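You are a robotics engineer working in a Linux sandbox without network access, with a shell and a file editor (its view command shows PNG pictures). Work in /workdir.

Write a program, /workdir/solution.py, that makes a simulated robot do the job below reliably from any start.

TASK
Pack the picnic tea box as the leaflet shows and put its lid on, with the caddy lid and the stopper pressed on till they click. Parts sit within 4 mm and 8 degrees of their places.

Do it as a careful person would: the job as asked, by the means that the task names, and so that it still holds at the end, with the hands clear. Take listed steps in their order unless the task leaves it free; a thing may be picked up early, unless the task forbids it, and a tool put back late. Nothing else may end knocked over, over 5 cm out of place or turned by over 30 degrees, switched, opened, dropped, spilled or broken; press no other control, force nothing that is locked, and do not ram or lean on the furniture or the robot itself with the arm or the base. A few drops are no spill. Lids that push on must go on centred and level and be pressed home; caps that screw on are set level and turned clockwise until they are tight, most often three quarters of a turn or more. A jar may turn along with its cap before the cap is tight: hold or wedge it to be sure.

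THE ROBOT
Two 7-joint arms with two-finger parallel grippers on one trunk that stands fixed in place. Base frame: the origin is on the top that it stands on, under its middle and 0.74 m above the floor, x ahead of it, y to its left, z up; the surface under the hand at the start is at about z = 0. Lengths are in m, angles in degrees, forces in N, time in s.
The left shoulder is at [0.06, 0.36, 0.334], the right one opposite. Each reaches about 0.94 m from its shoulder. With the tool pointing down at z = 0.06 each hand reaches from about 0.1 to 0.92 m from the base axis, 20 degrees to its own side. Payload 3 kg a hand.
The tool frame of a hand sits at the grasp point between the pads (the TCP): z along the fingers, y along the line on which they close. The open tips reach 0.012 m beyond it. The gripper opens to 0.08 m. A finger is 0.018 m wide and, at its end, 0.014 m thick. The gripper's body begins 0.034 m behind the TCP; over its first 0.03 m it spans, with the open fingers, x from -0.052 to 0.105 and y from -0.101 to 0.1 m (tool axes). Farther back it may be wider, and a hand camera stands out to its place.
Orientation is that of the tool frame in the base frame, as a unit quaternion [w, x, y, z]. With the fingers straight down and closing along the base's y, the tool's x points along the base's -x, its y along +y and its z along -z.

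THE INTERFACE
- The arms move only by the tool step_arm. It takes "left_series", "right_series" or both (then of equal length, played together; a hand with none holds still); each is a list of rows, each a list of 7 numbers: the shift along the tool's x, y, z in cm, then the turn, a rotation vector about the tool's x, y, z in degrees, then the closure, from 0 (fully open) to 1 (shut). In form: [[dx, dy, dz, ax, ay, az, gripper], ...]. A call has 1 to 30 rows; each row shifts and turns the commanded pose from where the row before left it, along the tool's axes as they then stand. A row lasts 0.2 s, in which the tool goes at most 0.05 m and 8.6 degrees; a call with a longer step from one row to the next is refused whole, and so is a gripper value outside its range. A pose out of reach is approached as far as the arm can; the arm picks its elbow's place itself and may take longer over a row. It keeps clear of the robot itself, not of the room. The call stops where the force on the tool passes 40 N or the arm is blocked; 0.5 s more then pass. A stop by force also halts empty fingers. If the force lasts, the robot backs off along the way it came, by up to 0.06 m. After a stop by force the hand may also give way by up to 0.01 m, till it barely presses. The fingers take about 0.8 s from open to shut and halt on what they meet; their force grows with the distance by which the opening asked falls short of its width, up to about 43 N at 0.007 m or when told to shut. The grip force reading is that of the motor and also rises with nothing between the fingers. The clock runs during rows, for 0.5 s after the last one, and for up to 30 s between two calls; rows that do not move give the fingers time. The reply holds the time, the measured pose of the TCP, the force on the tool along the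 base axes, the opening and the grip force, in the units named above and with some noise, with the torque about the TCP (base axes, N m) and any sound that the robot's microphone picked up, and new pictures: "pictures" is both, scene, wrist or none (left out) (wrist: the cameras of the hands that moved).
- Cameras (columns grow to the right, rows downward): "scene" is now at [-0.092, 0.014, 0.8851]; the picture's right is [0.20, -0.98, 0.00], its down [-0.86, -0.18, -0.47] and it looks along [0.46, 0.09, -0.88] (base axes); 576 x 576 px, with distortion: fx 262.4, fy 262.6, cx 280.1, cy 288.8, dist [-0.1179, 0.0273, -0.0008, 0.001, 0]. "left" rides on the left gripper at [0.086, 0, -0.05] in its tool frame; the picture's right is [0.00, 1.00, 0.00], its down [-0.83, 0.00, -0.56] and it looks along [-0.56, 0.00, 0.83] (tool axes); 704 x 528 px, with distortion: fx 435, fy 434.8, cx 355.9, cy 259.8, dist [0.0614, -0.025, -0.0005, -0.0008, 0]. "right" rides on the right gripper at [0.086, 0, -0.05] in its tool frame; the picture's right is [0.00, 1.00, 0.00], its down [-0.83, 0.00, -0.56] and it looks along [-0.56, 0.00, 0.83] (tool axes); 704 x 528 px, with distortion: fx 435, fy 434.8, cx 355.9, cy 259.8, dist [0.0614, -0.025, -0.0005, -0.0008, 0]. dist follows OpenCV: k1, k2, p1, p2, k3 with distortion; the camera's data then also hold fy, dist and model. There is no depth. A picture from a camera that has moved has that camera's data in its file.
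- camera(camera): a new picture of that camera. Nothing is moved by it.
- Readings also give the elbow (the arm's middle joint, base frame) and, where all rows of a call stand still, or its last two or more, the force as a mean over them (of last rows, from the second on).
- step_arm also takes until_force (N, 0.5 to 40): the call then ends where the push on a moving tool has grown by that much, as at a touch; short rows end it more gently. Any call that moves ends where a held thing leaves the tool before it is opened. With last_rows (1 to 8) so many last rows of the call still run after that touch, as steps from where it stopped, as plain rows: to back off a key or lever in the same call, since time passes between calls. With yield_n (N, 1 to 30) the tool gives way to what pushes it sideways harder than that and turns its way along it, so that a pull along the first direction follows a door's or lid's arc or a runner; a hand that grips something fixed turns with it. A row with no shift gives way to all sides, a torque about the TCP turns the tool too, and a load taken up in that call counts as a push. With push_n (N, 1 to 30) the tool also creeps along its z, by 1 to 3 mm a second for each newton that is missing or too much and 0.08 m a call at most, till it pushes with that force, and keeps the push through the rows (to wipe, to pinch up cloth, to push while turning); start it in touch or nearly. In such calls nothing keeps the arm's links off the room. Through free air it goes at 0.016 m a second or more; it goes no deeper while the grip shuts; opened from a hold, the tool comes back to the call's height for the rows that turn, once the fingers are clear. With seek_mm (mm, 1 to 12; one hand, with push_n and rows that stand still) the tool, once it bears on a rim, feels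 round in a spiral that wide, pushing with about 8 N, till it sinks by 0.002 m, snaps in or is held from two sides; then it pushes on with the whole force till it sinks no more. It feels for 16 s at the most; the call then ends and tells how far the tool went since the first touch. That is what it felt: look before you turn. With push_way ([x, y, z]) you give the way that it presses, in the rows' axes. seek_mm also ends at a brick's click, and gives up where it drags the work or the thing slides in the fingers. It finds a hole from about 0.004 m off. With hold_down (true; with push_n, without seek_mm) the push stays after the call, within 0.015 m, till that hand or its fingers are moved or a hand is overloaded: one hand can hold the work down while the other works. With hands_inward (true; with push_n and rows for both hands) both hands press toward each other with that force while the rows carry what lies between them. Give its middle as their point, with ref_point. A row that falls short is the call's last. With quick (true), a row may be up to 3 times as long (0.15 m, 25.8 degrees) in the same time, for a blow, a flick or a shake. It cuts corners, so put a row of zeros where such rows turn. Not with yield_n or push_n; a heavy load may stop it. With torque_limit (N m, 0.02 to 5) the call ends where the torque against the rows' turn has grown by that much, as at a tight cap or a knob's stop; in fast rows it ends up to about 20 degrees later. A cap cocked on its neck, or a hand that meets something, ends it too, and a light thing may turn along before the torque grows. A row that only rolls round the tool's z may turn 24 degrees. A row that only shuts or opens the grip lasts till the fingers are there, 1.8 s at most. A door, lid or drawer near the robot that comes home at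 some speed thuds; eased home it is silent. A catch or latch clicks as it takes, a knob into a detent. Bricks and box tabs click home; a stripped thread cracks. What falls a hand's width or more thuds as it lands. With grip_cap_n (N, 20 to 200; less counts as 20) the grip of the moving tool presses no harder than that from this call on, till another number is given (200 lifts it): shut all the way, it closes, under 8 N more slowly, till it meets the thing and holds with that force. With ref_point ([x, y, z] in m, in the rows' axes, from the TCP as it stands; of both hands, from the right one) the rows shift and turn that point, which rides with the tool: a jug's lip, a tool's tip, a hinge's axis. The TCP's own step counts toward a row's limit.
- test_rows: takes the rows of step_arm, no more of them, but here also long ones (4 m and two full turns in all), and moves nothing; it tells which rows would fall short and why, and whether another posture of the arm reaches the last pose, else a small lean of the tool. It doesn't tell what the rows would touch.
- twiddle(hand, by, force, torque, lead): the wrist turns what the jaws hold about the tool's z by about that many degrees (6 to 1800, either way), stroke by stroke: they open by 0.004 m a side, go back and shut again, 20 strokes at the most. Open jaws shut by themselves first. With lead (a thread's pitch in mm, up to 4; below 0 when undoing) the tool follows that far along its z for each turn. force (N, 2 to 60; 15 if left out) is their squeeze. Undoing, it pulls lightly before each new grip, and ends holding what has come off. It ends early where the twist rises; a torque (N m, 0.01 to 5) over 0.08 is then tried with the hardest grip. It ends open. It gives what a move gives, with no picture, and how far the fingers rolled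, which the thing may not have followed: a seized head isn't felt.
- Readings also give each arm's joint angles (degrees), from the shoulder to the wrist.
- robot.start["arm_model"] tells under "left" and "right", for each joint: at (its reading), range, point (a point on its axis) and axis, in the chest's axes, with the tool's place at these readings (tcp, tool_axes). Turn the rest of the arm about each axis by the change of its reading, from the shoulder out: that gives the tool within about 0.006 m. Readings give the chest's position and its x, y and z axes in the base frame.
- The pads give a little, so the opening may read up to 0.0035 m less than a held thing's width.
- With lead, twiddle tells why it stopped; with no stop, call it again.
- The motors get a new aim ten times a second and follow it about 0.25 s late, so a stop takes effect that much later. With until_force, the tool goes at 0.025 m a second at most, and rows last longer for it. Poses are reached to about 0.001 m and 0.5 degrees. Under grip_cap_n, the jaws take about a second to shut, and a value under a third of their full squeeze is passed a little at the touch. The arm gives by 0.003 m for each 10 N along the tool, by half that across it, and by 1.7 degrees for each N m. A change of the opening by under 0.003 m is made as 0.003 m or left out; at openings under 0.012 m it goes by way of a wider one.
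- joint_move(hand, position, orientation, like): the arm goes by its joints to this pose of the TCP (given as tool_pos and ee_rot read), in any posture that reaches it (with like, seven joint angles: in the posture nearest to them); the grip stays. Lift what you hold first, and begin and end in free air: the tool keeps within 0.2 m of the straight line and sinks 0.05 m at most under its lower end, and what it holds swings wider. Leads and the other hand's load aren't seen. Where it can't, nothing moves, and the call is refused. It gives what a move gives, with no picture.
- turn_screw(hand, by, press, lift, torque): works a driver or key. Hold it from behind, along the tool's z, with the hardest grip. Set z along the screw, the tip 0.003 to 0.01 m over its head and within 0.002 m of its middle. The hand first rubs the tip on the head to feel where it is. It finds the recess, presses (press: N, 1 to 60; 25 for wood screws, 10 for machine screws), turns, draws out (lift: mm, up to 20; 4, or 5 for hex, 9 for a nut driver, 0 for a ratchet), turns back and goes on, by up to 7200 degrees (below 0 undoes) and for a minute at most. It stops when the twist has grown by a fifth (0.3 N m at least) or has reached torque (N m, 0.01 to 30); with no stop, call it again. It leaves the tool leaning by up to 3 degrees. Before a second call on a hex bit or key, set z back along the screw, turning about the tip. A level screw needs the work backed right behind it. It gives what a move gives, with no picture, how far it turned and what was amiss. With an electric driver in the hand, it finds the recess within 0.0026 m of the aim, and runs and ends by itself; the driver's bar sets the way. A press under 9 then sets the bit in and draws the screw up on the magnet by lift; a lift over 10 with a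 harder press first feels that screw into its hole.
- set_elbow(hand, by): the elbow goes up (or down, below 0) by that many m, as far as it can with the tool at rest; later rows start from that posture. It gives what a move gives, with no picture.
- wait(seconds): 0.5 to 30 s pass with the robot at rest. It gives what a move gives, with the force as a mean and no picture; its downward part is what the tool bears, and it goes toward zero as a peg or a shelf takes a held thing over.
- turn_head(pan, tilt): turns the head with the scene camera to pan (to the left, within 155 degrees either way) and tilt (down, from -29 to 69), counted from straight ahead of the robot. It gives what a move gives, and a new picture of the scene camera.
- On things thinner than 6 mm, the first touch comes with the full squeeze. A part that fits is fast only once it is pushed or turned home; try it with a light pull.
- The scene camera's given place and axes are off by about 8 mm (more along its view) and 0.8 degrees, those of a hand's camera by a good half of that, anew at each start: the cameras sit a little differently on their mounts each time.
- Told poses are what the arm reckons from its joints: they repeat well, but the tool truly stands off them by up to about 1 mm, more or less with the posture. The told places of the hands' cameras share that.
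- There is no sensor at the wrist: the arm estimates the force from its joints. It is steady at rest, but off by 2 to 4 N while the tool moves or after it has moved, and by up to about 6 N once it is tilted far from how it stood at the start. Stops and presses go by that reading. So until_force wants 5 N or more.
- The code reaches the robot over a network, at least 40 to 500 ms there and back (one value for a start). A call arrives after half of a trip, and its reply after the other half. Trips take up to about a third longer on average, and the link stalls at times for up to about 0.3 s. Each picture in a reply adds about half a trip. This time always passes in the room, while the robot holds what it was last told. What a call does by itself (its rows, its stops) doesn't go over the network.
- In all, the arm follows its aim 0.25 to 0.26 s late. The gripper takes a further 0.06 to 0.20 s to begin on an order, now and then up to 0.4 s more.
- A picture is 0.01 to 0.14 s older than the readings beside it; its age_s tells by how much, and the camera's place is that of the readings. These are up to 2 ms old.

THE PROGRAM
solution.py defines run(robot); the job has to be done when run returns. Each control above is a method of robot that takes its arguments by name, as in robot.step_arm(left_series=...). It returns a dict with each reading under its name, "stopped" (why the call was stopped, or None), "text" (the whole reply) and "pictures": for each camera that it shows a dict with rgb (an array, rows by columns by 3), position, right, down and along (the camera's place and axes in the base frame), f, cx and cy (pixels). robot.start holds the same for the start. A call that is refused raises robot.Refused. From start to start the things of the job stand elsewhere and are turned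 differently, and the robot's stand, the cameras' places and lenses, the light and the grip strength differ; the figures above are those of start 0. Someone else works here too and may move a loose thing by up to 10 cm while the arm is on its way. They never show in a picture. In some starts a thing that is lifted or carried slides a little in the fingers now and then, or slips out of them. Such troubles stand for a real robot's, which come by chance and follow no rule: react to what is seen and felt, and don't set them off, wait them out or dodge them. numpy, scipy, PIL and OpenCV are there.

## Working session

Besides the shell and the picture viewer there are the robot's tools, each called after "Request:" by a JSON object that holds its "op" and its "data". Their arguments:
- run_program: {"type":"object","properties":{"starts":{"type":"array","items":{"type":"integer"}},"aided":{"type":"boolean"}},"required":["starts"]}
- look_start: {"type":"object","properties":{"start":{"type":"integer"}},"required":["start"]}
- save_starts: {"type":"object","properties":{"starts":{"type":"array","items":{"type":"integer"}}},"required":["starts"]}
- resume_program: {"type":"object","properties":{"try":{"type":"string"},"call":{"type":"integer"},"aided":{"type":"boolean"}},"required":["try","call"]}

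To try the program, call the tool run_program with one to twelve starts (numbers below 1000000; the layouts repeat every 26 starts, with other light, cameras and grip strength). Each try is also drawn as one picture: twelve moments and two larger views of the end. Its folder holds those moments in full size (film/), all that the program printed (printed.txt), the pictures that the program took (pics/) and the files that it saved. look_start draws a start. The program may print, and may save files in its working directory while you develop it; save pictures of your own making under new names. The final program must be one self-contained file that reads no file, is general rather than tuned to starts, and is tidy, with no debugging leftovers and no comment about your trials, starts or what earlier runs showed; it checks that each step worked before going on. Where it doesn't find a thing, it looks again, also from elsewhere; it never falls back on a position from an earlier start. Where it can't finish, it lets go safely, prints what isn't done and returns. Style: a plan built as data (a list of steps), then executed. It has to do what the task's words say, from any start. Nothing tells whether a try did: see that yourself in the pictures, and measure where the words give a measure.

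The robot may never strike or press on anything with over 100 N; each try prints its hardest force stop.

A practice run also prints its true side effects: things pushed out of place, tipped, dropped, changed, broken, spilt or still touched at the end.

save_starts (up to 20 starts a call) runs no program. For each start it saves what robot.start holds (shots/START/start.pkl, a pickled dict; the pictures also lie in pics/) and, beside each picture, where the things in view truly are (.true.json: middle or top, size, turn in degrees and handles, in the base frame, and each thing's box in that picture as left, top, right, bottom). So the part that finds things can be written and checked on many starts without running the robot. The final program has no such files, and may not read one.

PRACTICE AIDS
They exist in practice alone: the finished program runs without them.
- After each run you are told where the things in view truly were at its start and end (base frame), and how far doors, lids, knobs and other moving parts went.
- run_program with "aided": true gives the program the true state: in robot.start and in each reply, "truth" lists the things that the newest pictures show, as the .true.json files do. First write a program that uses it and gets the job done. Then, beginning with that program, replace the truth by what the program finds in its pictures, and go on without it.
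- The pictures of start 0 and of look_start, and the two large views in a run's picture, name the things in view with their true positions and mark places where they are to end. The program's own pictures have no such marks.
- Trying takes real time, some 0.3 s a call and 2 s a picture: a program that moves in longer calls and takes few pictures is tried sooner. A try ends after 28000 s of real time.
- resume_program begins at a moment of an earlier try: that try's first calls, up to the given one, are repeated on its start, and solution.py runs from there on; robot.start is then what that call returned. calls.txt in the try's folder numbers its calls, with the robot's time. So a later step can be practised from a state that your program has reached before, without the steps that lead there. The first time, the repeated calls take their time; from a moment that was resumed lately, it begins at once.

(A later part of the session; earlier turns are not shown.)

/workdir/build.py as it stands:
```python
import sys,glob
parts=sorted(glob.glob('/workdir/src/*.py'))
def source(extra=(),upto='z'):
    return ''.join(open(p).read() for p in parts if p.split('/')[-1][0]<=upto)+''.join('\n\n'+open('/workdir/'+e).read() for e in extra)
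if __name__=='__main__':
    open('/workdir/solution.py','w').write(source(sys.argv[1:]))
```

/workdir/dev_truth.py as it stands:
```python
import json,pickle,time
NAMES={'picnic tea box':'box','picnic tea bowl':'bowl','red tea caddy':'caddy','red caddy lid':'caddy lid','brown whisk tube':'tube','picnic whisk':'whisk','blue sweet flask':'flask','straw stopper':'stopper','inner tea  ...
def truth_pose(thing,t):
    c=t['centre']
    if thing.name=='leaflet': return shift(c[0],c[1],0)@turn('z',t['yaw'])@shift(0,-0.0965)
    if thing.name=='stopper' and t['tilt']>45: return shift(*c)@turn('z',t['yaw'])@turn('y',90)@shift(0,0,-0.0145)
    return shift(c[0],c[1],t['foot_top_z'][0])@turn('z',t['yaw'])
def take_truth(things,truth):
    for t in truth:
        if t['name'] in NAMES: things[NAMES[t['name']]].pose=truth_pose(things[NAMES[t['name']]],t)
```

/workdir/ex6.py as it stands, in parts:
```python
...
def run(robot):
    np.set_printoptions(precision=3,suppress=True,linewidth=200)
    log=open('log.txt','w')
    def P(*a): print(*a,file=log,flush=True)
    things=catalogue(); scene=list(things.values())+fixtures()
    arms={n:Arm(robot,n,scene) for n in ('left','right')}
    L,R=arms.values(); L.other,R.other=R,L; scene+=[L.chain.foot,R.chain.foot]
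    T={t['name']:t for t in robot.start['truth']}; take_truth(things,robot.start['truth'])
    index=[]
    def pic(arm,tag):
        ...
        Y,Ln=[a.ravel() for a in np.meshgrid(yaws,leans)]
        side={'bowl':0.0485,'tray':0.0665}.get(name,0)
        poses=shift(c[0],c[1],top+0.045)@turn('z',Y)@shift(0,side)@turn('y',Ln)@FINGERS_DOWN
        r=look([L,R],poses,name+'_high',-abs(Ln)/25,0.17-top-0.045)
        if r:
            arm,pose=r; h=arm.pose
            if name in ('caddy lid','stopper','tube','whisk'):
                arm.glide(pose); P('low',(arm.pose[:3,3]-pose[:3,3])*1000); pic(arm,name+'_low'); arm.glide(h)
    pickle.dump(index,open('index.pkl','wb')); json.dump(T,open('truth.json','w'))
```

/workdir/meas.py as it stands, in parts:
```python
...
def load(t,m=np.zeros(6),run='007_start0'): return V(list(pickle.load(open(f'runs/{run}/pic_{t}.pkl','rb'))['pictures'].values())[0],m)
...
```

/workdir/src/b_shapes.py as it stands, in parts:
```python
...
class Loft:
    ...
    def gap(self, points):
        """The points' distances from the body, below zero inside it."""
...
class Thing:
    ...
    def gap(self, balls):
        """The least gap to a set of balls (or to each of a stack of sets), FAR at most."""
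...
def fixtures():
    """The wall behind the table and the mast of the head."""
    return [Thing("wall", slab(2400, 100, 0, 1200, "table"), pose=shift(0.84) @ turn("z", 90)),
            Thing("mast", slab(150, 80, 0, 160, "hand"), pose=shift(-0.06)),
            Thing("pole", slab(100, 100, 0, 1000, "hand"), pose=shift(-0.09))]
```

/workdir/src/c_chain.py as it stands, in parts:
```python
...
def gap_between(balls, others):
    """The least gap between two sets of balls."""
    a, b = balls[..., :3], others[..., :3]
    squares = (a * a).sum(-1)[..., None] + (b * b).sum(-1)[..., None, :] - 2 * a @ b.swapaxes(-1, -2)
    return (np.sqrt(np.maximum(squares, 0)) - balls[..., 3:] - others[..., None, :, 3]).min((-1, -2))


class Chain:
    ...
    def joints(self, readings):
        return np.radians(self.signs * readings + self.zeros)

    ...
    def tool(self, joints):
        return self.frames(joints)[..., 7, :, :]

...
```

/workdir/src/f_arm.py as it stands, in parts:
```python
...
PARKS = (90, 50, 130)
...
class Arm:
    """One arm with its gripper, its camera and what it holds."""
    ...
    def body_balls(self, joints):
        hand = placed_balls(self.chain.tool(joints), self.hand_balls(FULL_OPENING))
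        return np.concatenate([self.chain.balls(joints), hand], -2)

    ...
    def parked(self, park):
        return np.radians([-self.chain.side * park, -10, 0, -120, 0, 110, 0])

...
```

Request:
{"op": "run_program", "data": {"starts": [0,1,2,3,4,5,6,7,8,9,10,11], "aided": true}}

```text
start 0: the program ran to its end; ended at 190 s after 94 calls; force stops 0; side effects: none; picture: runs/008_start0/film.png
truly, at the start (base frame, m): picnic tea box middle [0.32, 0.133, 0.046], turned 106.0 degrees; picnic tea bowl middle [0.306, -0.082, 0.029], turned 32.0 degrees; red tea caddy middle [0.179, -0.15, 0.022], turned 147.0 degrees; brown whisk tube middle [0.427, -0.174, 0.029], turned 147.0 degrees; picnic whisk middle [0.198, -0.02, 0.037], turned 169.0 degrees; blue sweet flask middle [0.166, -0.241, 0.028], turned -4.0 degrees; inner tea tray middle [0.558, 0.387, 0.019], turned 8.0 degrees; tea scoop case middle [0.497, -0.035, 0.008], turned 80.0 degrees; tea box lid middle [0.248, 0.423, 0.017], turned 60.0 degrees; red caddy lid middle [0.546, -0.277, 0.009], turned -68.0 degrees; straw stopper middle [0.238, -0.358, 0.009], turned -152.0 degrees; tea box leaflet middle [0.65, 0.059, 0.133], turned -90.0 degrees
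truly, at the end (base frame, m): picnic tea box middle [0.32, 0.133, 0.046], turned 106.0 degrees; picnic tea bowl middle [0.306, -0.082, 0.029], turned 32.0 degrees; red tea caddy middle [0.179, -0.15, 0.022], turned 147.0 degrees; brown whisk tube middle [0.427, -0.174, 0.029], turned 147.0 degrees; picnic whisk middle [0.198, -0.02, 0.037], turned 169.0 degrees; blue sweet flask middle [0.166, -0.241, 0.028], turned -4.0 degrees; inner tea tray middle [0.558, 0.387, 0.019], turned 8.0 degrees; tea scoop case middle [0.497, -0.035, 0.008], turned 80.0 degrees; tea box lid middle [0.248, 0.423, 0.017], turned 60.0 degrees; red caddy lid middle [0.546, -0.277, 0.009], turned -68.0 degrees; straw stopper middle [0.238, -0.358, 0.009], turned -152.0 degrees

start 1: the program ran to its end; ended at 210 s after 99 calls; force stops 0; side effects: none; picture: runs/008_start1/film.png
truly, at the start (base frame, m): picnic tea box middle [0.365, -0.058, 0.046], turned -95.0 degrees; picnic tea bowl middle [0.197, -0.183, 0.029], turned -77.0 degrees; red tea caddy middle [0.29, -0.611, 0.022], turned 149.0 degrees; brown whisk tube middle [0.344, -0.345, 0.029], turned 96.0 degrees; picnic whisk middle [0.485, -0.031, 0.037], turned 177.0 degrees; blue sweet flask middle [0.34, -0.266, 0.028], turned 137.0 degrees; inner tea tray middle [0.417, 0.194, 0.019], turned 35.0 degrees; tea scoop case middle [0.513, -0.441, 0.008], turned -77.0 degrees; tea box lid middle [0.13, 0.177, 0.017], turned 24.0 degrees; red caddy lid middle [0.356, -0.431, 0.009], turned -2.0 degrees; straw stopper middle [0.526, -0.227, 0.009], turned -41.0 degrees; tea box leaflet middle [0.678, -0.177, 0.133], turned -92.0 degrees
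truly, at the end (base frame, m): picnic tea box middle [0.365, -0.058, 0.046], turned -95.0 degrees; picnic tea bowl middle [0.197, -0.183, 0.029], turned -77.0 degrees; brown whisk tube middle [0.344, -0.345, 0.029], turned 96.0 degrees; inner tea tray middle [0.417, 0.194, 0.019], turned 35.0 degrees; tea box lid middle [0.13, 0.177, 0.017], turned 24.0 degrees; red caddy lid middle [0.356, -0.431, 0.009], turned -2.0 degrees; straw stopper middle [0.526, -0.227, 0.009], turned -41.0 degrees

start 2: the program ran to its end; ended at 168 s after 100 calls; force stops 0; side effects: none; picture: runs/008_start2/film.png
truly, at the start (base frame, m): picnic tea box middle [0.349, 0.092, 0.046], turned -89.0 degrees; picnic tea bowl middle [0.08, 0.14, 0.029], turned 176.0 degrees; red tea caddy middle [0.474, -0.209, 0.022], turned 102.0 degrees; brown whisk tube middle [0.219, 0.151, 0.029], turned 123.0 degrees; picnic whisk middle [0.525, -0.124, 0.037], turned 94.0 degrees; blue sweet flask middle [0.225, -0.061, 0.028], turned 171.0 degrees; inner tea tray middle [0.595, 0.483, 0.019], turned 26.0 degrees; tea scoop case middle [0.386, -0.119, 0.008], turned 108.0 degrees; tea box lid middle [0.261, 0.388, 0.017], turned -8.0 degrees; red caddy lid middle [0.336, -0.318, 0.009], turned 10.0 degrees; straw stopper middle [0.496, 0.086, 0.009], turned -156.0 degrees; tea box leaflet middle [0.638, 0.122, 0.133], turned -91.0 degrees
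truly, at the end (base frame, m): picnic tea box middle [0.349, 0.092, 0.046], turned -89.0 degrees; picnic tea bowl middle [0.08, 0.14, 0.029], turned 176.0 degrees; red tea caddy middle [0.474, -0.209, 0.022], turned 102.0 degrees; brown whisk tube middle [0.219, 0.151, 0.029], turned 123.0 degrees; picnic whisk middle [0.525, -0.124, 0.037], turned 94.0 degrees; blue sweet flask middle [0.225, -0.061, 0.028], turned 171.0 degrees; inner tea tray middle [0.595, 0.483, 0.019], turned 26.0 degrees; tea scoop case middle [0.386, -0.119, 0.008], turned 108.0 degrees; tea box lid middle [0.261, 0.388, 0.017], turned -8.0 degrees; red caddy lid middle [0.336, -0.318, 0.009], turned 10.0 degrees; straw stopper middle [0.496, 0.086, 0.009], turned -156.0 degrees

start 3: the program ran to its end; ended at 171 s after 99 calls; force stops 0; side effects: none; picture: runs/008_start3/film.png
truly, at the start (base frame, m): picnic tea box middle [0.228, -0.071, 0.046], turned 171.0 degrees; picnic tea bowl middle [0.42, -0.262, 0.029], turned -66.0 degrees; red tea caddy middle [0.481, -0.547, 0.022], turned 57.0 degrees; brown whisk tube middle [0.23, -0.282, 0.029], turned 53.0 degrees; picnic whisk middle [0.497, -0.049, 0.037], turned 173.0 degrees; blue sweet flask middle [0.232, -0.187, 0.028], turned 82.0 degrees; inner tea tray middle [0.531, 0.171, 0.019], turned 173.0 degrees; tea scoop case middle [0.256, -0.44, 0.008], turned 179.0 degrees; tea box lid middle [0.182, 0.207, 0.017], turned -170.0 degrees; straw stopper middle [0.504, -0.144, 0.009], turned -46.0 degrees; tea box leaflet middle [0.659, -0.161, 0.133], turned -89.0 degrees
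truly, at the end (base frame, m): picnic tea box middle [0.228, -0.071, 0.046], turned 171.0 degrees; picnic tea bowl middle [0.42, -0.262, 0.029], turned -66.0 degrees; brown whisk tube middle [0.23, -0.282, 0.029], turned 53.0 degrees; picnic whisk middle [0.497, -0.049, 0.037], turned 173.0 degrees; blue sweet flask middle [0.232, -0.187, 0.028], turned 82.0 degrees; inner tea tray middle [0.531, 0.171, 0.019], turned 173.0 degrees; tea box lid middle [0.182, 0.207, 0.017], turned -170.0 degrees

start 4: the program ran to its end; ended at 177 s after 100 calls; force stops 0; side effects: none; picture: runs/008_start4/film.png
truly, at the start (base frame, m): picnic tea box middle [0.447, 0.101, 0.046], turned 65.0 degrees; picnic tea bowl middle [0.221, -0.055, 0.029], turned -19.0 degrees; red tea caddy middle [0.275, 0.118, 0.022], turned 117.0 degrees; brown whisk tube middle [0.092, -0.138, 0.029], turned -15.0 degrees; picnic whisk middle [0.269, -0.361, 0.037], turned 154.0 degrees; blue sweet flask middle [0.202, -0.249, 0.028], turned 174.0 degrees; inner tea tray middle [0.555, 0.438, 0.019], turned 81.0 degrees; tea scoop case middle [0.449, -0.166, 0.008], turned 93.0 degrees; tea box lid middle [0.256, 0.367, 0.017], turned -170.0 degrees; red caddy lid middle [0.309, -0.202, 0.009], turned 17.0 degrees; straw stopper middle [0.324, -0.058, 0.009], turned 4.0 degrees; tea box leaflet middle [0.689, 0.05, 0.133], turned -90.0 degrees
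truly, at the end (base frame, m): picnic tea box middle [0.447, 0.101, 0.046], turned 65.0 degrees; picnic tea bowl middle [0.221, -0.055, 0.029], turned -19.0 degrees; red tea caddy middle [0.275, 0.118, 0.022], turned 117.0 degrees; brown whisk tube middle [0.092, -0.138, 0.029], turned -15.0 degrees; picnic whisk middle [0.269, -0.361, 0.037], turned 154.0 degrees; blue sweet flask middle [0.202, -0.249, 0.028], turned 174.0 degrees; inner tea tray middle [0.555, 0.438, 0.019], turned 81.0 degrees; tea scoop case middle [0.449, -0.166, 0.008], turned 93.0 degrees; tea box lid middle [0.256, 0.367, 0.017], turned -170.0 degrees; red caddy lid middle [0.309, -0.202, 0.009], turned 17.0 degrees; straw stopper middle [0.324, -0.058, 0.009], turned 4.0 degrees

start 5: the program ran to its end; ended at 152 s after 101 calls; force stops 0; side effects: none; picture: runs/008_start5/film.png
truly, at the start (base frame, m): picnic tea box middle [0.327, -0.163, 0.046], turned -1.0 degrees; picnic tea bowl middle [0.266, -0.325, 0.029], turned 67.0 degrees; red tea caddy middle [0.48, -0.365, 0.022], turned -16.0 degrees; brown whisk tube middle [0.505, -0.201, 0.029], turned 152.0 degrees; blue sweet flask middle [0.396, -0.381, 0.028], turned -61.0 degrees; inner tea tray middle [0.486, 0.05, 0.019], turned -104.0 degrees; tea scoop case middle [0.482, -0.496, 0.008], turned 100.0 degrees; tea box lid middle [0.208, 0.084, 0.017], turned 75.0 degrees; red caddy lid middle [0.279, -0.637, 0.009], turned -127.0 degrees; straw stopper middle [0.39, -0.664, 0.009], turned -159.0 degrees; tea box leaflet middle [0.669, -0.301, 0.133], turned -90.0 degrees
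truly, at the end (base frame, m): picnic tea box middle [0.327, -0.163, 0.046], turned -1.0 degrees; picnic tea bowl middle [0.266, -0.325, 0.029], turned 67.0 degrees; red tea caddy middle [0.48, -0.365, 0.022], turned -16.0 degrees; picnic whisk middle [0.216, -0.553, 0.037], turned 139.0 degrees; blue sweet flask middle [0.396, -0.381, 0.028], turned -61.0 degrees; inner tea tray middle [0.486, 0.05, 0.019], turned -104.0 degrees; tea scoop case middle [0.482, -0.496, 0.008], turned 100.0 degrees; tea box lid middle [0.208, 0.084, 0.017], turned 75.0 degrees; red caddy lid middle [0.279, -0.637, 0.009], turned -127.0 degrees; straw stopper middle [0.39, -0.664, 0.009], turned -159.0 degrees

start 6: the program ran to its end; ended at 195 s after 106 calls; force stops 0; side effects: none; picture: runs/008_start6/film.png
truly, at the start (base frame, m): picnic tea box middle [0.426, 0.109, 0.046], turned -74.0 degrees; picnic tea bowl middle [0.311, -0.096, 0.029], turned 11.0 degrees; red tea caddy middle [0.334, -0.387, 0.022], turned -88.0 degrees; brown whisk tube middle [0.417, -0.209, 0.029], turned -110.0 degrees; picnic whisk middle [0.327, -0.215, 0.037], turned 110.0 degrees; blue sweet flask middle [0.271, 0.022, 0.028], turned 40.0 degrees; inner tea tray middle [0.446, 0.381, 0.019], turned -109.0 degrees; tea scoop case middle [0.482, -0.077, 0.008], turned -177.0 degrees; tea box lid middle [0.237, 0.319, 0.017], turned -86.0 degrees; red caddy lid middle [0.166, -0.094, 0.009], turned 38.0 degrees; straw stopper middle [0.457, -0.295, 0.009], turned 8.0 degrees; tea box leaflet middle [0.689, 0.05, 0.133], turned -90.0 degrees
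truly, at the end (base frame, m): picnic tea box middle [0.426, 0.109, 0.046], turned -74.0 degrees; picnic tea bowl middle [0.311, -0.096, 0.029], turned 11.0 degrees; brown whisk tube middle [0.417, -0.209, 0.029], turned -110.0 degrees; picnic whisk middle [0.327, -0.215, 0.037], turned 110.0 degrees; blue sweet flask middle [0.271, 0.022, 0.028], turned 40.0 degrees; inner tea tray middle [0.446, 0.381, 0.019], turned -109.0 degrees; tea scoop case middle [0.482, -0.077, 0.008], turned -177.0 degrees; tea box lid middle [0.237, 0.319, 0.017], turned -86.0 degrees; red caddy lid middle [0.166, -0.094, 0.009], turned 38.0 degrees; straw stopper middle [0.457, -0.295, 0.009], turned 8.0 degrees

start 7: the program ran to its end; ended at 170 s after 100 calls; force stops 0; side effects: none; picture: runs/008_start7/film.png
truly, at the start (base frame, m): picnic tea box middle [0.381, -0.231, 0.046], turned 14.0 degrees; picnic tea bowl middle [0.293, -0.428, 0.029], turned 1.0 degrees; red tea caddy middle [0.542, -0.517, 0.022], turned -112.0 degrees; brown whisk tube middle [0.168, -0.221, 0.029], turned -148.0 degrees; picnic whisk middle [0.492, -0.426, 0.037], turned -84.0 degrees; blue sweet flask middle [0.428, -0.473, 0.028], turned 56.0 degrees; inner tea tray middle [0.384, 0.141, 0.019], turned 95.0 degrees; tea scoop case middle [0.227, -0.705, 0.008], turned -23.0 degrees; tea box lid middle [0.186, 0.029, 0.017], turned 70.0 degrees; tea box leaflet middle [0.669, -0.236, 0.133], turned -92.0 degrees
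truly, at the end (base frame, m): picnic tea box middle [0.381, -0.231, 0.046], turned 14.0 degrees; picnic tea bowl middle [0.293, -0.428, 0.029], turned 1.0 degrees; brown whisk tube middle [0.168, -0.221, 0.029], turned -148.0 degrees; inner tea tray middle [0.384, 0.141, 0.019], turned 95.0 degrees; tea box lid middle [0.186, 0.029, 0.017], turned 70.0 degrees; red caddy lid middle [0.174, -0.438, 0.009], turned 49.0 degrees

start 8: the program ran to its end; ended at 165 s after 90 calls; force stops 0; side effects: none; picture: runs/008_start8/film.png
truly, at the start (base frame, m): picnic tea box middle [0.283, 0.209, 0.046], turned 101.0 degrees; picnic tea bowl middle [0.351, -0.054, 0.029], turned 108.0 degrees; red tea caddy middle [0.23, -0.303, 0.022], turned -132.0 degrees; brown whisk tube middle [0.489, 0.034, 0.029], turned -76.0 degrees; picnic whisk middle [0.251, 0.029, 0.037], turned 121.0 degrees; blue sweet flask middle [0.244, -0.127, 0.028], turned -167.0 degrees; inner tea tray middle [0.5, 0.5, 0.019], turned -60.0 degrees; tea scoop case middle [0.432, 0.277, 0.008], turned -82.0 degrees; tea box lid middle [0.255, 0.47, 0.017], turned -111.0 degrees; red caddy lid middle [0.475, -0.126, 0.009], turned -157.0 degrees; straw stopper middle [0.344, -0.327, 0.009], turned -59.0 degrees; tea box leaflet middle [0.654, 0.125, 0.133], turned -91.0 degrees
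truly, at the end (base frame, m): picnic tea box middle [0.283, 0.209, 0.046], turned 101.0 degrees; picnic tea bowl middle [0.351, -0.054, 0.029], turned 108.0 degrees; red tea caddy middle [0.23, -0.303, 0.022], turned -132.0 degrees; brown whisk tube middle [0.489, 0.034, 0.029], turned -76.0 degrees; picnic whisk middle [0.251, 0.029, 0.037], turned 121.0 degrees; blue sweet flask middle [0.244, -0.127, 0.028], turned -167.0 degrees; inner tea tray middle [0.5, 0.5, 0.019], turned -60.0 degrees; tea scoop case middle [0.432, 0.277, 0.008], turned -82.0 degrees; tea box lid middle [0.255, 0.47, 0.017], turned -111.0 degrees; red caddy lid middle [0.475, -0.126, 0.009], turned -157.0 degrees; straw stopper middle [0.344, -0.327, 0.009], turned -59.0 degrees

start 9: the program ran to its end; ended at 146 s after 90 calls; force stops 0; side effects: none; picture: runs/008_start9/film.png
truly, at the start (base frame, m): picnic tea box middle [0.375, -0.066, 0.046], turned 175.0 degrees; picnic tea bowl middle [0.276, -0.239, 0.029], turned 16.0 degrees; red tea caddy middle [0.462, -0.195, 0.022], turned -67.0 degrees; brown whisk tube middle [0.532, -0.09, 0.029], turned 173.0 degrees; picnic whisk middle [0.288, -0.466, 0.037], turned -3.0 degrees; blue sweet flask middle [0.432, -0.454, 0.028], turned 6.0 degrees; inner tea tray middle [0.514, 0.217, 0.019], turned 50.0 degrees; tea scoop case middle [0.536, -0.367, 0.008], turned 106.0 degrees; tea box lid middle [0.186, 0.179, 0.017], turned 159.0 degrees; red caddy lid middle [0.312, -0.355, 0.009], turned -73.0 degrees; straw stopper middle [0.407, -0.547, 0.009], turned -33.0 degrees; tea box leaflet middle [0.689, -0.15, 0.133], turned -90.0 degrees
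truly, at the end (base frame, m): picnic tea box middle [0.375, -0.066, 0.046], turned 175.0 degrees; picnic tea bowl middle [0.276, -0.239, 0.029], turned 16.0 degrees; picnic whisk middle [0.288, -0.466, 0.037], turned -3.0 degrees; blue sweet flask middle [0.432, -0.454, 0.028], turned 6.0 degrees; inner tea tray middle [0.514, 0.217, 0.019], turned 50.0 degrees; tea box lid middle [0.186, 0.179, 0.017], turned 159.0 degrees; red caddy lid middle [0.312, -0.355, 0.009], turned -73.0 degrees

start 10: the program ran to its end; ended at 184 s after 108 calls; force stops 0; side effects: none; picture: runs/008_start10/film.png
truly, at the start (base frame, m): picnic tea box middle [0.42, -0.119, 0.046], turned 3.0 degrees; picnic tea bowl middle [0.343, -0.284, 0.029], turned -122.0 degrees; red tea caddy middle [0.486, -0.368, 0.022], turned 88.0 degrees; brown whisk tube middle [0.261, -0.158, 0.029], turned 144.0 degrees; picnic whisk middle [0.319, -0.429, 0.037], turned 109.0 degrees; blue sweet flask middle [0.187, -0.188, 0.028], turned -127.0 degrees; inner tea tray middle [0.56, 0.23, 0.019], turned -133.0 degrees; tea scoop case middle [0.413, -0.624, 0.008], turned -166.0 degrees; tea box lid middle [0.22, 0.101, 0.017], turned -133.0 degrees; red caddy lid middle [0.194, -0.322, 0.009], turned 160.0 degrees; straw stopper middle [0.494, -0.515, 0.009], turned 2.0 degrees; tea box leaflet middle [0.641, -0.194, 0.133], turned -90.0 degrees
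truly, at the end (base frame, m): picnic tea box middle [0.42, -0.119, 0.046], turned 3.0 degrees; picnic tea bowl middle [0.343, -0.284, 0.029], turned -122.0 degrees; brown whisk tube middle [0.261, -0.158, 0.029], turned 144.0 degrees; picnic whisk middle [0.319, -0.429, 0.037], turned 109.0 degrees; blue sweet flask middle [0.187, -0.188, 0.028], turned -127.0 degrees; inner tea tray middle [0.56, 0.23, 0.019], turned -133.0 degrees; tea scoop case middle [0.413, -0.624, 0.008], turned -166.0 degrees; tea box lid middle [0.22, 0.101, 0.017], turned -133.0 degrees; red caddy lid middle [0.194, -0.322, 0.009], turned 160.0 degrees; straw stopper middle [0.494, -0.515, 0.009], turned 2.0 degrees

start 11: the program ran to its end; ended at 182 s after 104 calls; force stops 0; side effects: none; picture: runs/008_start11/film.png
truly, at the start (base frame, m): picnic tea box middle [0.361, -0.127, 0.046], turned -105.0 degrees; picnic tea bowl middle [0.195, -0.166, 0.029], turned 91.0 degrees; red tea caddy middle [0.371, -0.347, 0.022], turned -144.0 degrees; brown whisk tube middle [0.501, 0.018, 0.029], turned -17.0 degrees; blue sweet flask middle [0.364, -0.619, 0.028], turned -154.0 degrees; inner tea tray middle [0.521, 0.217, 0.019], turned 96.0 degrees; tea scoop case middle [0.268, -0.343, 0.008], turned 85.0 degrees; tea box lid middle [0.21, 0.174, 0.017], turned -148.0 degrees; red caddy lid middle [0.532, -0.467, 0.009], turned 158.0 degrees; straw stopper middle [0.284, -0.538, 0.009], turned -143.0 degrees; tea box leaflet middle [0.689, -0.15, 0.133], turned -90.0 degrees
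truly, at the end (base frame, m): picnic tea box middle [0.361, -0.127, 0.046], turned -105.0 degrees; picnic tea bowl middle [0.195, -0.166, 0.029], turned 91.0 degrees; red tea caddy middle [0.371, -0.347, 0.022], turned -144.0 degrees; picnic whisk middle [0.172, -0.567, 0.037], turned -153.0 degrees; inner tea tray middle [0.521, 0.217, 0.019], turned 96.0 degrees; tea scoop case middle [0.268, -0.343, 0.008], turned 85.0 degrees; tea box lid middle [0.21, 0.174, 0.017], turned -148.0 degrees; straw stopper middle [0.284, -0.538, 0.009], turned -143.0 degrees
```

```bash
cd /workdir; grep -H -E "SETBACK|no approach|no truth" runs/008_start*/log.txt; cat runs/008_start0/log.txt; grep -h low runs/008_start*/log.txt | grep "^low" | head -20 | tr '\n' ' '; ls runs/008_start0/pics | head -12; du -sh runs/008_start0
```

```text
runs/008_start0/log.txt:stopper_high SETBACK the left arm refused a move: it found no way there; nothing moved [ 76.069  44.261  -0.     76.518  -0.     59.22  -73.931]
runs/008_start1/log.txt:caddy lid_high SETBACK the left arm refused a move: it found no way there; nothing moved [69.219 57.725 -0.    58.895  2.868 43.509 -7.516]
runs/008_start1/log.txt:tube_high SETBACK the left arm refused a move: it found no way there; nothing moved [ 68.061  49.067  -0.     68.067  -0.     62.866 -21.939]
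runs/008_start10/log.txt:caddy lid_high SETBACK the left arm found no clear way [  74.774   36.228   -0.      91.206   24.602   55.241 -104.871]
runs/008_start10/log.txt:flask_high SETBACK the right arm refused a move: it found no way there; nothing moved [ 76.962  15.392  -0.    124.356  -0.     40.252 -73.038]
runs/008_start11/log.txt:scoop case_high SETBACK the left arm found no clear way [ 73.516  42.827  -0.     79.026  -0.     58.147 -21.484]
runs/008_start2/log.txt:caddy lid_high SETBACK the left arm refused a move: it found no way there; nothing moved [  67.85    42.618   -0.      79.391   -0.      57.992 -187.15 ]
runs/008_start2/log.txt:lid_high SETBACK the right arm found no clear way [ 52.734  62.371  35.     53.653 -11.368  73.148 -96.539]
runs/008_start4/log.txt:whisk_high SETBACK the left arm refused a move: it found no way there; nothing moved [ 73.834  46.741  -0.     72.177  -0.     61.082 -61.166]
runs/008_start4/log.txt:lid_high SETBACK the right arm found no clear way [  52.243   53.103   35.      70.029  -30.203   65.755 -101.513]
runs/008_start6/log.txt:caddy_high SETBACK the left arm refused a move: it found no way there; nothing moved [  69.87    61.153   -0.      46.393   -0.      72.454 -185.13 ]
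runs/008_start6/log.txt:caddy lid_high SETBACK the left arm found no clear way [  76.882    1.898   -0.     143.654   -0.      34.448 -178.118]
runs/008_start7/log.txt:bowl_high SETBACK the left arm refused a move: it found no way there; nothing moved [70.476 63.609 -0.    41.955 -0.    74.436 25.476]
runs/008_start7/log.txt:caddy lid_high no approach
runs/008_start8/log.txt:cal0 no approach
runs/008_start8/log.txt:cal1 no approach
runs/008_start8/log.txt:cal2 no approach
runs/008_start8/log.txt:caddy lid_high SETBACK the right arm refused a move: it found no way there; nothing moved [ 49.512  26.5    -0.    106.761  -0.     46.739 -55.488]
runs/008_start8/log.txt:tube_high SETBACK the right arm refused a move: it found no way there; nothing moved [ 37.238  12.087  -0.    129.349  -0.     38.565 -67.762]
runs/008_start9/log.txt:tube_high SETBACK the right arm refused a move: it found no way there; nothing moved [ 43.645  28.504  -0.    103.46   -0.     48.036  -1.355]
runs/008_start9/log.txt:whisk_high SETBACK the right arm refused a move: it found no way there; nothing moved [ 58.547  70.592  35.     41.949 -24.925  56.2   -26.915]
survey right 2.94 90 [-25.  -7.   0. 107. -15. 112. -26.] 2.3 0.0 13.8
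survey right 2.97 90 [ 13. -13.   0. 113.   8. 114.  14.] 1.0 0.0 2.6
cal0 right 2.51 90 [  29.   12.   35.  122.   -6.   39. -193.] 0.8 0.1 9.9
cal1 right 2.87 90 [ 63.   6.   0. 123.   8.  59.  39.] 2.7 0.0 9.4
cal2 right 2.97 90 [ 62.   6.   0. 123.  -4.  61. -16.] 4.8 0.0 3.2
survey left 2.96 90 [ -7. -15.  -0. 114.  -4. 115.  -8.] 1.0 0.0 19.5
survey left 2.95 90 [ 30.  -2.  -0. 102.  18. 110.  32.] 3.4 0.0 2.6
cal0 left 2.59 90 [ 40. -32.  -0. 161.  -4.  60. -18.] 1.8 0.0 3.4
cal1 left 2.61 90 [ 42. -32.  -0. 161.   4.  60.  20.] 0.7 0.0 2.0
cal2 left 2.53 90 [  41.  -25.   -0.  161.   -0.   34. -179.] 1.9 0.0 6.9
leaflet right 2.91 90 [ 46.   6.   0. 116. -14.  48.  55.] 4.8 0.0 19.2
bowl_high right 2.98 90 [ 50.  -5.   0. 152.   0.  33.  80.] 7.8 0.4 3.9
caddy_high left 2.92 90 [  77.   10.   -0.  132.   -0.   38. -178.] 3.4 0.5 22.1
caddy lid_high left 2.95 90 [  53.   65.   -0.   40.   -0.   75. -187.] 1.1 0.3 7.2
low [-1.  -0.9  1. ]
tube_high left 2.97 90 [  55.   28.   -0.  104.   -0.   48. -185.] 2.0 0.4 4.8
low [-0.2 -0.4 -0.6]
whisk_high left 2.89 90 [  70.   -7.   -0.  155.   -0.   32. -185.] 5.7 0.7 3.9
low [-0.1  0.4 -0.9]
flask_high left 2.58 130 [ 80.  22.  -0. 114.  -0.  44. -85.] 1.2 0.3 7.9
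stopper_high SETBACK the left arm refused a move: it found no way there; nothing moved [ 76.069  44.261  -0.     76.518  -0.     59.22  -73.931]
tray_high left 2.95 90 [-11.   6.  -0. 138.  -0.  36.  -3.] 0.5 0.3 9.9
scoop case_high left 2.97 90 [ 42.  19.  -0. 119.  -0.  42. -58.] 1.6 0.1 4.4
lid_high left 0.64 90 [-33. -21.  -0. 168.  18.  71.  15.] 1.1 0.4 7.1
low [-1.  -0.9  1. ] low [-0.2 -0.4 -0.6] low [-0.1  0.4 -0.9] low [0.2 0.  0.6] low [-0.2  0.3 -0.4] low [-0.2  0.5 -0.2] low [0.  0.  0.9] low [-0.3  0.3 -0.3] low [ 0.2 -0.4  0.1] low [0.2 0.  0.8] low [ 0.3 -0.3  0.5] low [ 1.1 -0.5  0.1] low [ 0.   0.2 -0. ] low [ 0.  -0.2  0. ] low [ 0.4 -0.4 -0.2] low [0.6 0.1 0.2] low [-1.  -0.3  0.4] low [0.6 0.  0.3] low [-0.3 -0.5  0.7] low [0.1 0.6 0.1] 000_left.json
000_left.png
000_right.json
000_right.png
000_scene.json
000_scene.png
008_right.json
008_right.png
011_right.json
011_right.png
016_right.json
016_right.png
17M	runs/008_start0
```

```bash
cd /workdir && cat > t1.py <<'EOF'
import build,pickle,re,glob,numpy as np
exec(build.source())
st=pickle.load(open('shots/0/start.pkl','rb'))
class Rb: start=st
scene=fixtures(); arms={n:Arm(Rb,n,scene) for n in ('left','right')}; L,R=arms.values(); L.other,R.other=R,L
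rows=[]
for f in glob.glob('runs/008_start*/log.txt'):
    for l in open(f):
        m=re.search(r'\[(.*?)\]',l)
        if not m or l.startswith('low'): continue
        a=L if 'left' in l else R; q=a.chain.joints(np.array(m.group(1).split(),float))
        b=a.body_balls(q); g=[gap_between(b,a.other.body_balls(a.other.parked(p))) for p in PARKS]
        k='REF' if 'refused' in l else 'NOWAY' if 'no clear' in l else 'ok'
        rows.append((max(g),k,a.name,np.round(g,3),round(a.other.chain.foot.gap(b),3),f[5:-8],l.split()[0],a.chain.tool(q)[:3,3].round(2)))
for r in sorted(rows,key=lambda r:r[0])[:48]: print(*r[1:])
print([r[1:] for r in sorted(rows,key=lambda r:r[0])[48:] if r[1]!='ok'])
EOF
python t1.py
```

```text
REF right [-0.034 -0.018  0.01 ] 0.05 008_start9 whisk_high [0.29 0.47 0.17]
REF left [-0.004 -0.002  0.025] 0.05 008_start0 stopper_high [ 0.24 -0.36  0.17]
NOWAY right [-0.012 -0.036  0.029] 0.05 008_start4 lid_high [0.26 0.37 0.17]
ok right [ 0.013 -0.004  0.032] 0.034 008_start6 lid_high [0.24 0.32 0.17]
ok right [0.029 0.001 0.033] 0.033 008_start1 lid_high [0.13 0.18 0.17]
NOWAY left [-0.005  0.012  0.033] 0.045 008_start11 scoop [ 0.27 -0.34  0.17]
ok left [-0.001 -0.019  0.037] 0.046 008_start0 flask_high [ 0.17 -0.24  0.17]
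ok left [-0.001 -0.006  0.043] 0.05 008_start8 caddy_high [ 0.22 -0.3   0.16]
ok right [ 0.021 -0.005  0.044] 0.043 008_start3 lid_high [0.18 0.2  0.16]
NOWAY left [0.012 0.018 0.05 ] 0.05 008_start10 caddy [ 0.19 -0.32  0.17]
REF left [0.018 0.022 0.053] 0.05 008_start4 whisk_high [ 0.27 -0.36  0.17]
ok left [ 0.012 -0.001  0.054] 0.05 008_start4 flask_high [ 0.2  -0.25  0.18]
ok left [ 0.012 -0.004  0.055] 0.05 008_start7 tube_high [ 0.17 -0.22  0.18]
NOWAY right [0.015 0.022 0.055] 0.05 008_start2 lid_high [0.26 0.39 0.17]
ok left [0.041 0.049 0.056] 0.05 008_start10 whisk_high [ 0.32 -0.43  0.17]
ok right [0.053 0.031 0.06 ] 0.05 008_start2 bowl_high [0.13 0.14 0.17]
ok left [0.019 0.013 0.061] 0.05 008_start3 tube_high [ 0.23 -0.29  0.18]
ok left [0.031 0.05  0.064] 0.05 008_start9 caddy [ 0.31 -0.36  0.16]
ok left [0.065 0.049 0.047] 0.05 008_start4 tube_high [ 0.09 -0.14  0.17]
ok right [0.057 0.031 0.07 ] 0.05 008_start9 lid_high [0.18 0.18 0.17]
REF left [0.059 0.075 0.07 ] 0.05 008_start6 caddy_high [ 0.33 -0.39  0.17]
ok left [0.041 0.056 0.077] 0.05 008_start5 bowl_high [ 0.32 -0.31  0.17]
ok right [0.057 0.021 0.079] 0.05 008_start11 lid_high [0.21 0.17 0.17]
REF left [0.058 0.069 0.082] 0.05 008_start7 bowl_high [ 0.33 -0.39  0.17]
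REF left [0.068 0.073 0.083] 0.05 008_start1 caddy [ 0.36 -0.43  0.17]
ok right [0.034 0.02  0.086] 0.05 008_start8 cal1 [0.24 0.2  0.24]
REF left [0.056 0.074 0.089] 0.05 008_start2 caddy [ 0.34 -0.32  0.17]
REF right [0.061 0.034 0.089] 0.05 008_start10 flask_high [0.19 0.19 0.17]
REF left [0.06  0.081 0.09 ] 0.05 008_start1 tube_high [ 0.34 -0.35  0.17]
ok right [0.041 0.02  0.091] 0.05 008_start8 cal0 [0.29 0.25 0.25]
ok left [0.084 0.059 0.091] 0.05 008_start0 caddy_high [ 0.18 -0.15  0.17]
ok left [0.065 0.077 0.096] 0.05 008_start8 stopper_high [ 0.34 -0.33  0.17]
ok right [0.087 0.051 0.105] 0.05 008_start8 cal2 [0.28 0.17 0.25]
ok left [0.079 0.05  0.109] 0.05 008_start11 bowl_high [ 0.23 -0.2   0.17]
ok left [0.089 0.057 0.115] 0.05 008_start3 flask_high [ 0.23 -0.19  0.17]
ok left [0.101 0.061 0.119] 0.05 008_start1 bowl_high [ 0.25 -0.18  0.17]
ok left [0.09  0.082 0.126] 0.05 008_start1 flask_high [ 0.34 -0.27  0.17]
ok right [0.117 0.079 0.135] 0.05 008_start2 tube_high [0.22 0.15 0.17]
ok left [0.092 0.077 0.136] 0.05 008_start9 bowl_high [ 0.33 -0.24  0.17]
NOWAY left [0.126 0.092 0.137] 0.05 008_start6 caddy [ 0.17 -0.09  0.17]
ok right [0.096 0.076 0.139] 0.05 008_start1 tray_high [0.38 0.25 0.17]
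ok right [0.128 0.087 0.14 ] 0.05 008_start10 lid_high [0.22 0.1  0.17]
ok left [0.093 0.082 0.141] 0.05 008_start6 whisk_high [ 0.33 -0.21  0.17]
ok left [0.113 0.096 0.141] 0.05 008_start4 caddy [ 0.31 -0.2   0.17]
ok left [0.099 0.081 0.145] 0.05 008_start10 tube_high [ 0.26 -0.16  0.17]
ok right [0.105 0.099 0.15 ] 0.05 008_start8 scoop [0.43 0.28 0.17]
ok left [0.112 0.11  0.151] 0.05 008_start7 cal1 [ 0.34 -0.21  0.24]
ok left [0.118 0.091 0.153] 0.05 008_start8 flask_high [ 0.25 -0.13  0.17]
[('REF', 'right', array([0.222, 0.2  , 0.262]), np.float64(0.05), '008_start8', 'caddy', array([0.47, 0.13, 0.17])), ('REF', 'right', array([0.277, 0.258, 0.316]), np.float64(0.05), '008_start9', 'tube_high', array([0.53, 0.09, 0.17])), ('REF', 'right', array([0.339, 0.306, 0.366]), np.float64(0.05), '008_start8', 'tube_high', array([ 0.49, -0.03,  0.17]))]
```

```bash
cd /workdir && cat >> dev_truth.py <<'EOF'
class Spy:
    def __init__(s,robot):
        s.r=robot; s.start=robot.start; s.Refused=robot.Refused; s.last=robot.start; s.moves=[]
    def __getattr__(s,n):
        f=getattr(s.r,n)
        def g(**k):
            before={h:s.last[h+'_joint angles'] for h in ('left','right')}
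            try: rep=f(**k)
            except s.Refused as e:
                s.moves.append((n,k,before,None)); raise
            if 'left_joint angles' in rep:
                if n=='joint_move': s.moves.append((n,k,before,rep[k['hand']+'_joint angles'],rep['time']-s.last['time']))
                s.last=rep
            return rep
        return g
EOF
sed -i 's/^    np.set_printoptions(precision=3,suppress=True,linewidth=200)$/&; robot=Spy(robot)/; s/^    pickle.dump(index,/    pickle.dump(robot.moves,open("moves.pkl","wb")); pickle.dump(index,/' ex6.py && python build.py dev_truth.py ex6.py && python fake.py 12 | head -3; cat runs/008_start8/log.txt | head -12;  cat runs/008_start7/log.txt | tail -14
```

```text
12 41
survey right 2.95 90 [-25.  -7.   0. 107. -15. 112. -26.] 0.0 0.0 0.1
survey right 2.97 90 [ 13. -13.   0. 113.   8. 114.  14.] 0.0 0.0 0.1
survey right 2.94 90 [-25.  -7.   0. 107. -15. 112. -26.] 1.0 0.0 8.4
survey right 2.97 90 [ 13. -14.   0. 113.   8. 114.  14.] 0.5 0.0 2.4
cal0 right 2.7 130 [  69.   18.    0.  110.    3.   42. -193.] 3.1 0.0 10.2
cal1 right 2.87 130 [ 70.  15.   0. 111.   9.  61.  45.] 0.2 0.0 9.3
cal2 right 2.97 90 [ 68.  14.   0. 111.  -2.  64. -11.] 0.3 0.0 7.1
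survey left 2.96 90 [ -7. -15.  -0. 114.  -4. 115.  -8.] 0.4 0.0 15.9
survey left 2.95 90 [ 30.  -2.  -0. 102.  18. 110.  32.] 3.7 0.0 2.8
cal0 no approach
cal1 no approach
cal2 no approach
leaflet left 2.95 90 [ 30. -13.  -0. 139. -11.  42.  37.] 1.3 0.1 4.0
bowl_high left 2.99 90 [ 50.   5.  -0. 140.  -0.  35.  20.] 1.1 0.4 2.5
leaflet right 2.94 90 [ 16. -19.   0. 145.  -6.  40.  21.] 0.4 0.1 20.0
bowl_high SETBACK the left arm refused a move: it found no way there; nothing moved [70.476 63.609 -0.    41.955 -0.    74.436 25.476]
caddy_high right 2.98 90 [-18.   8.   0. 136.   0.  37.  42.] 0.5 0.3 12.0
caddy lid_high no approach
tube_high left 2.69 130 [ 79.  19.  -0. 118.  -0.  42. -86.] 1.1 0.5 17.5
low [-0.3  0.9 -0.2]
whisk_high right 2.94 90 [ -9.  -2.   0. 149.   0.  33.  -9.] 4.3 0.4 17.0
low [-0.3  0.7  0. ]
flask_high right 2.75 90 [-17. -10.   0. 159.   0.  32.  -2.] 0.7 0.4 2.4
stopper_high right 1.83 90 [-50. -16.   0. 161.  -2.  55.  -4.] 1.6 0.6 3.0
low [ 0.2 -0.2  0.3]
tray_high right 2.94 90 [ 62.  15.   0. 125.   0.  40. -33.] 1.6 0.1 4.9
scoop case_high right 2.69 90 [-64. -11.   0. 159.   0.  32. -41.] 0.3 0.1 6.6
lid_high right 2.92 90 [ 72.  -7.   0. 154.   0.  32.   2.] 4.6 0.2 7.7
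```

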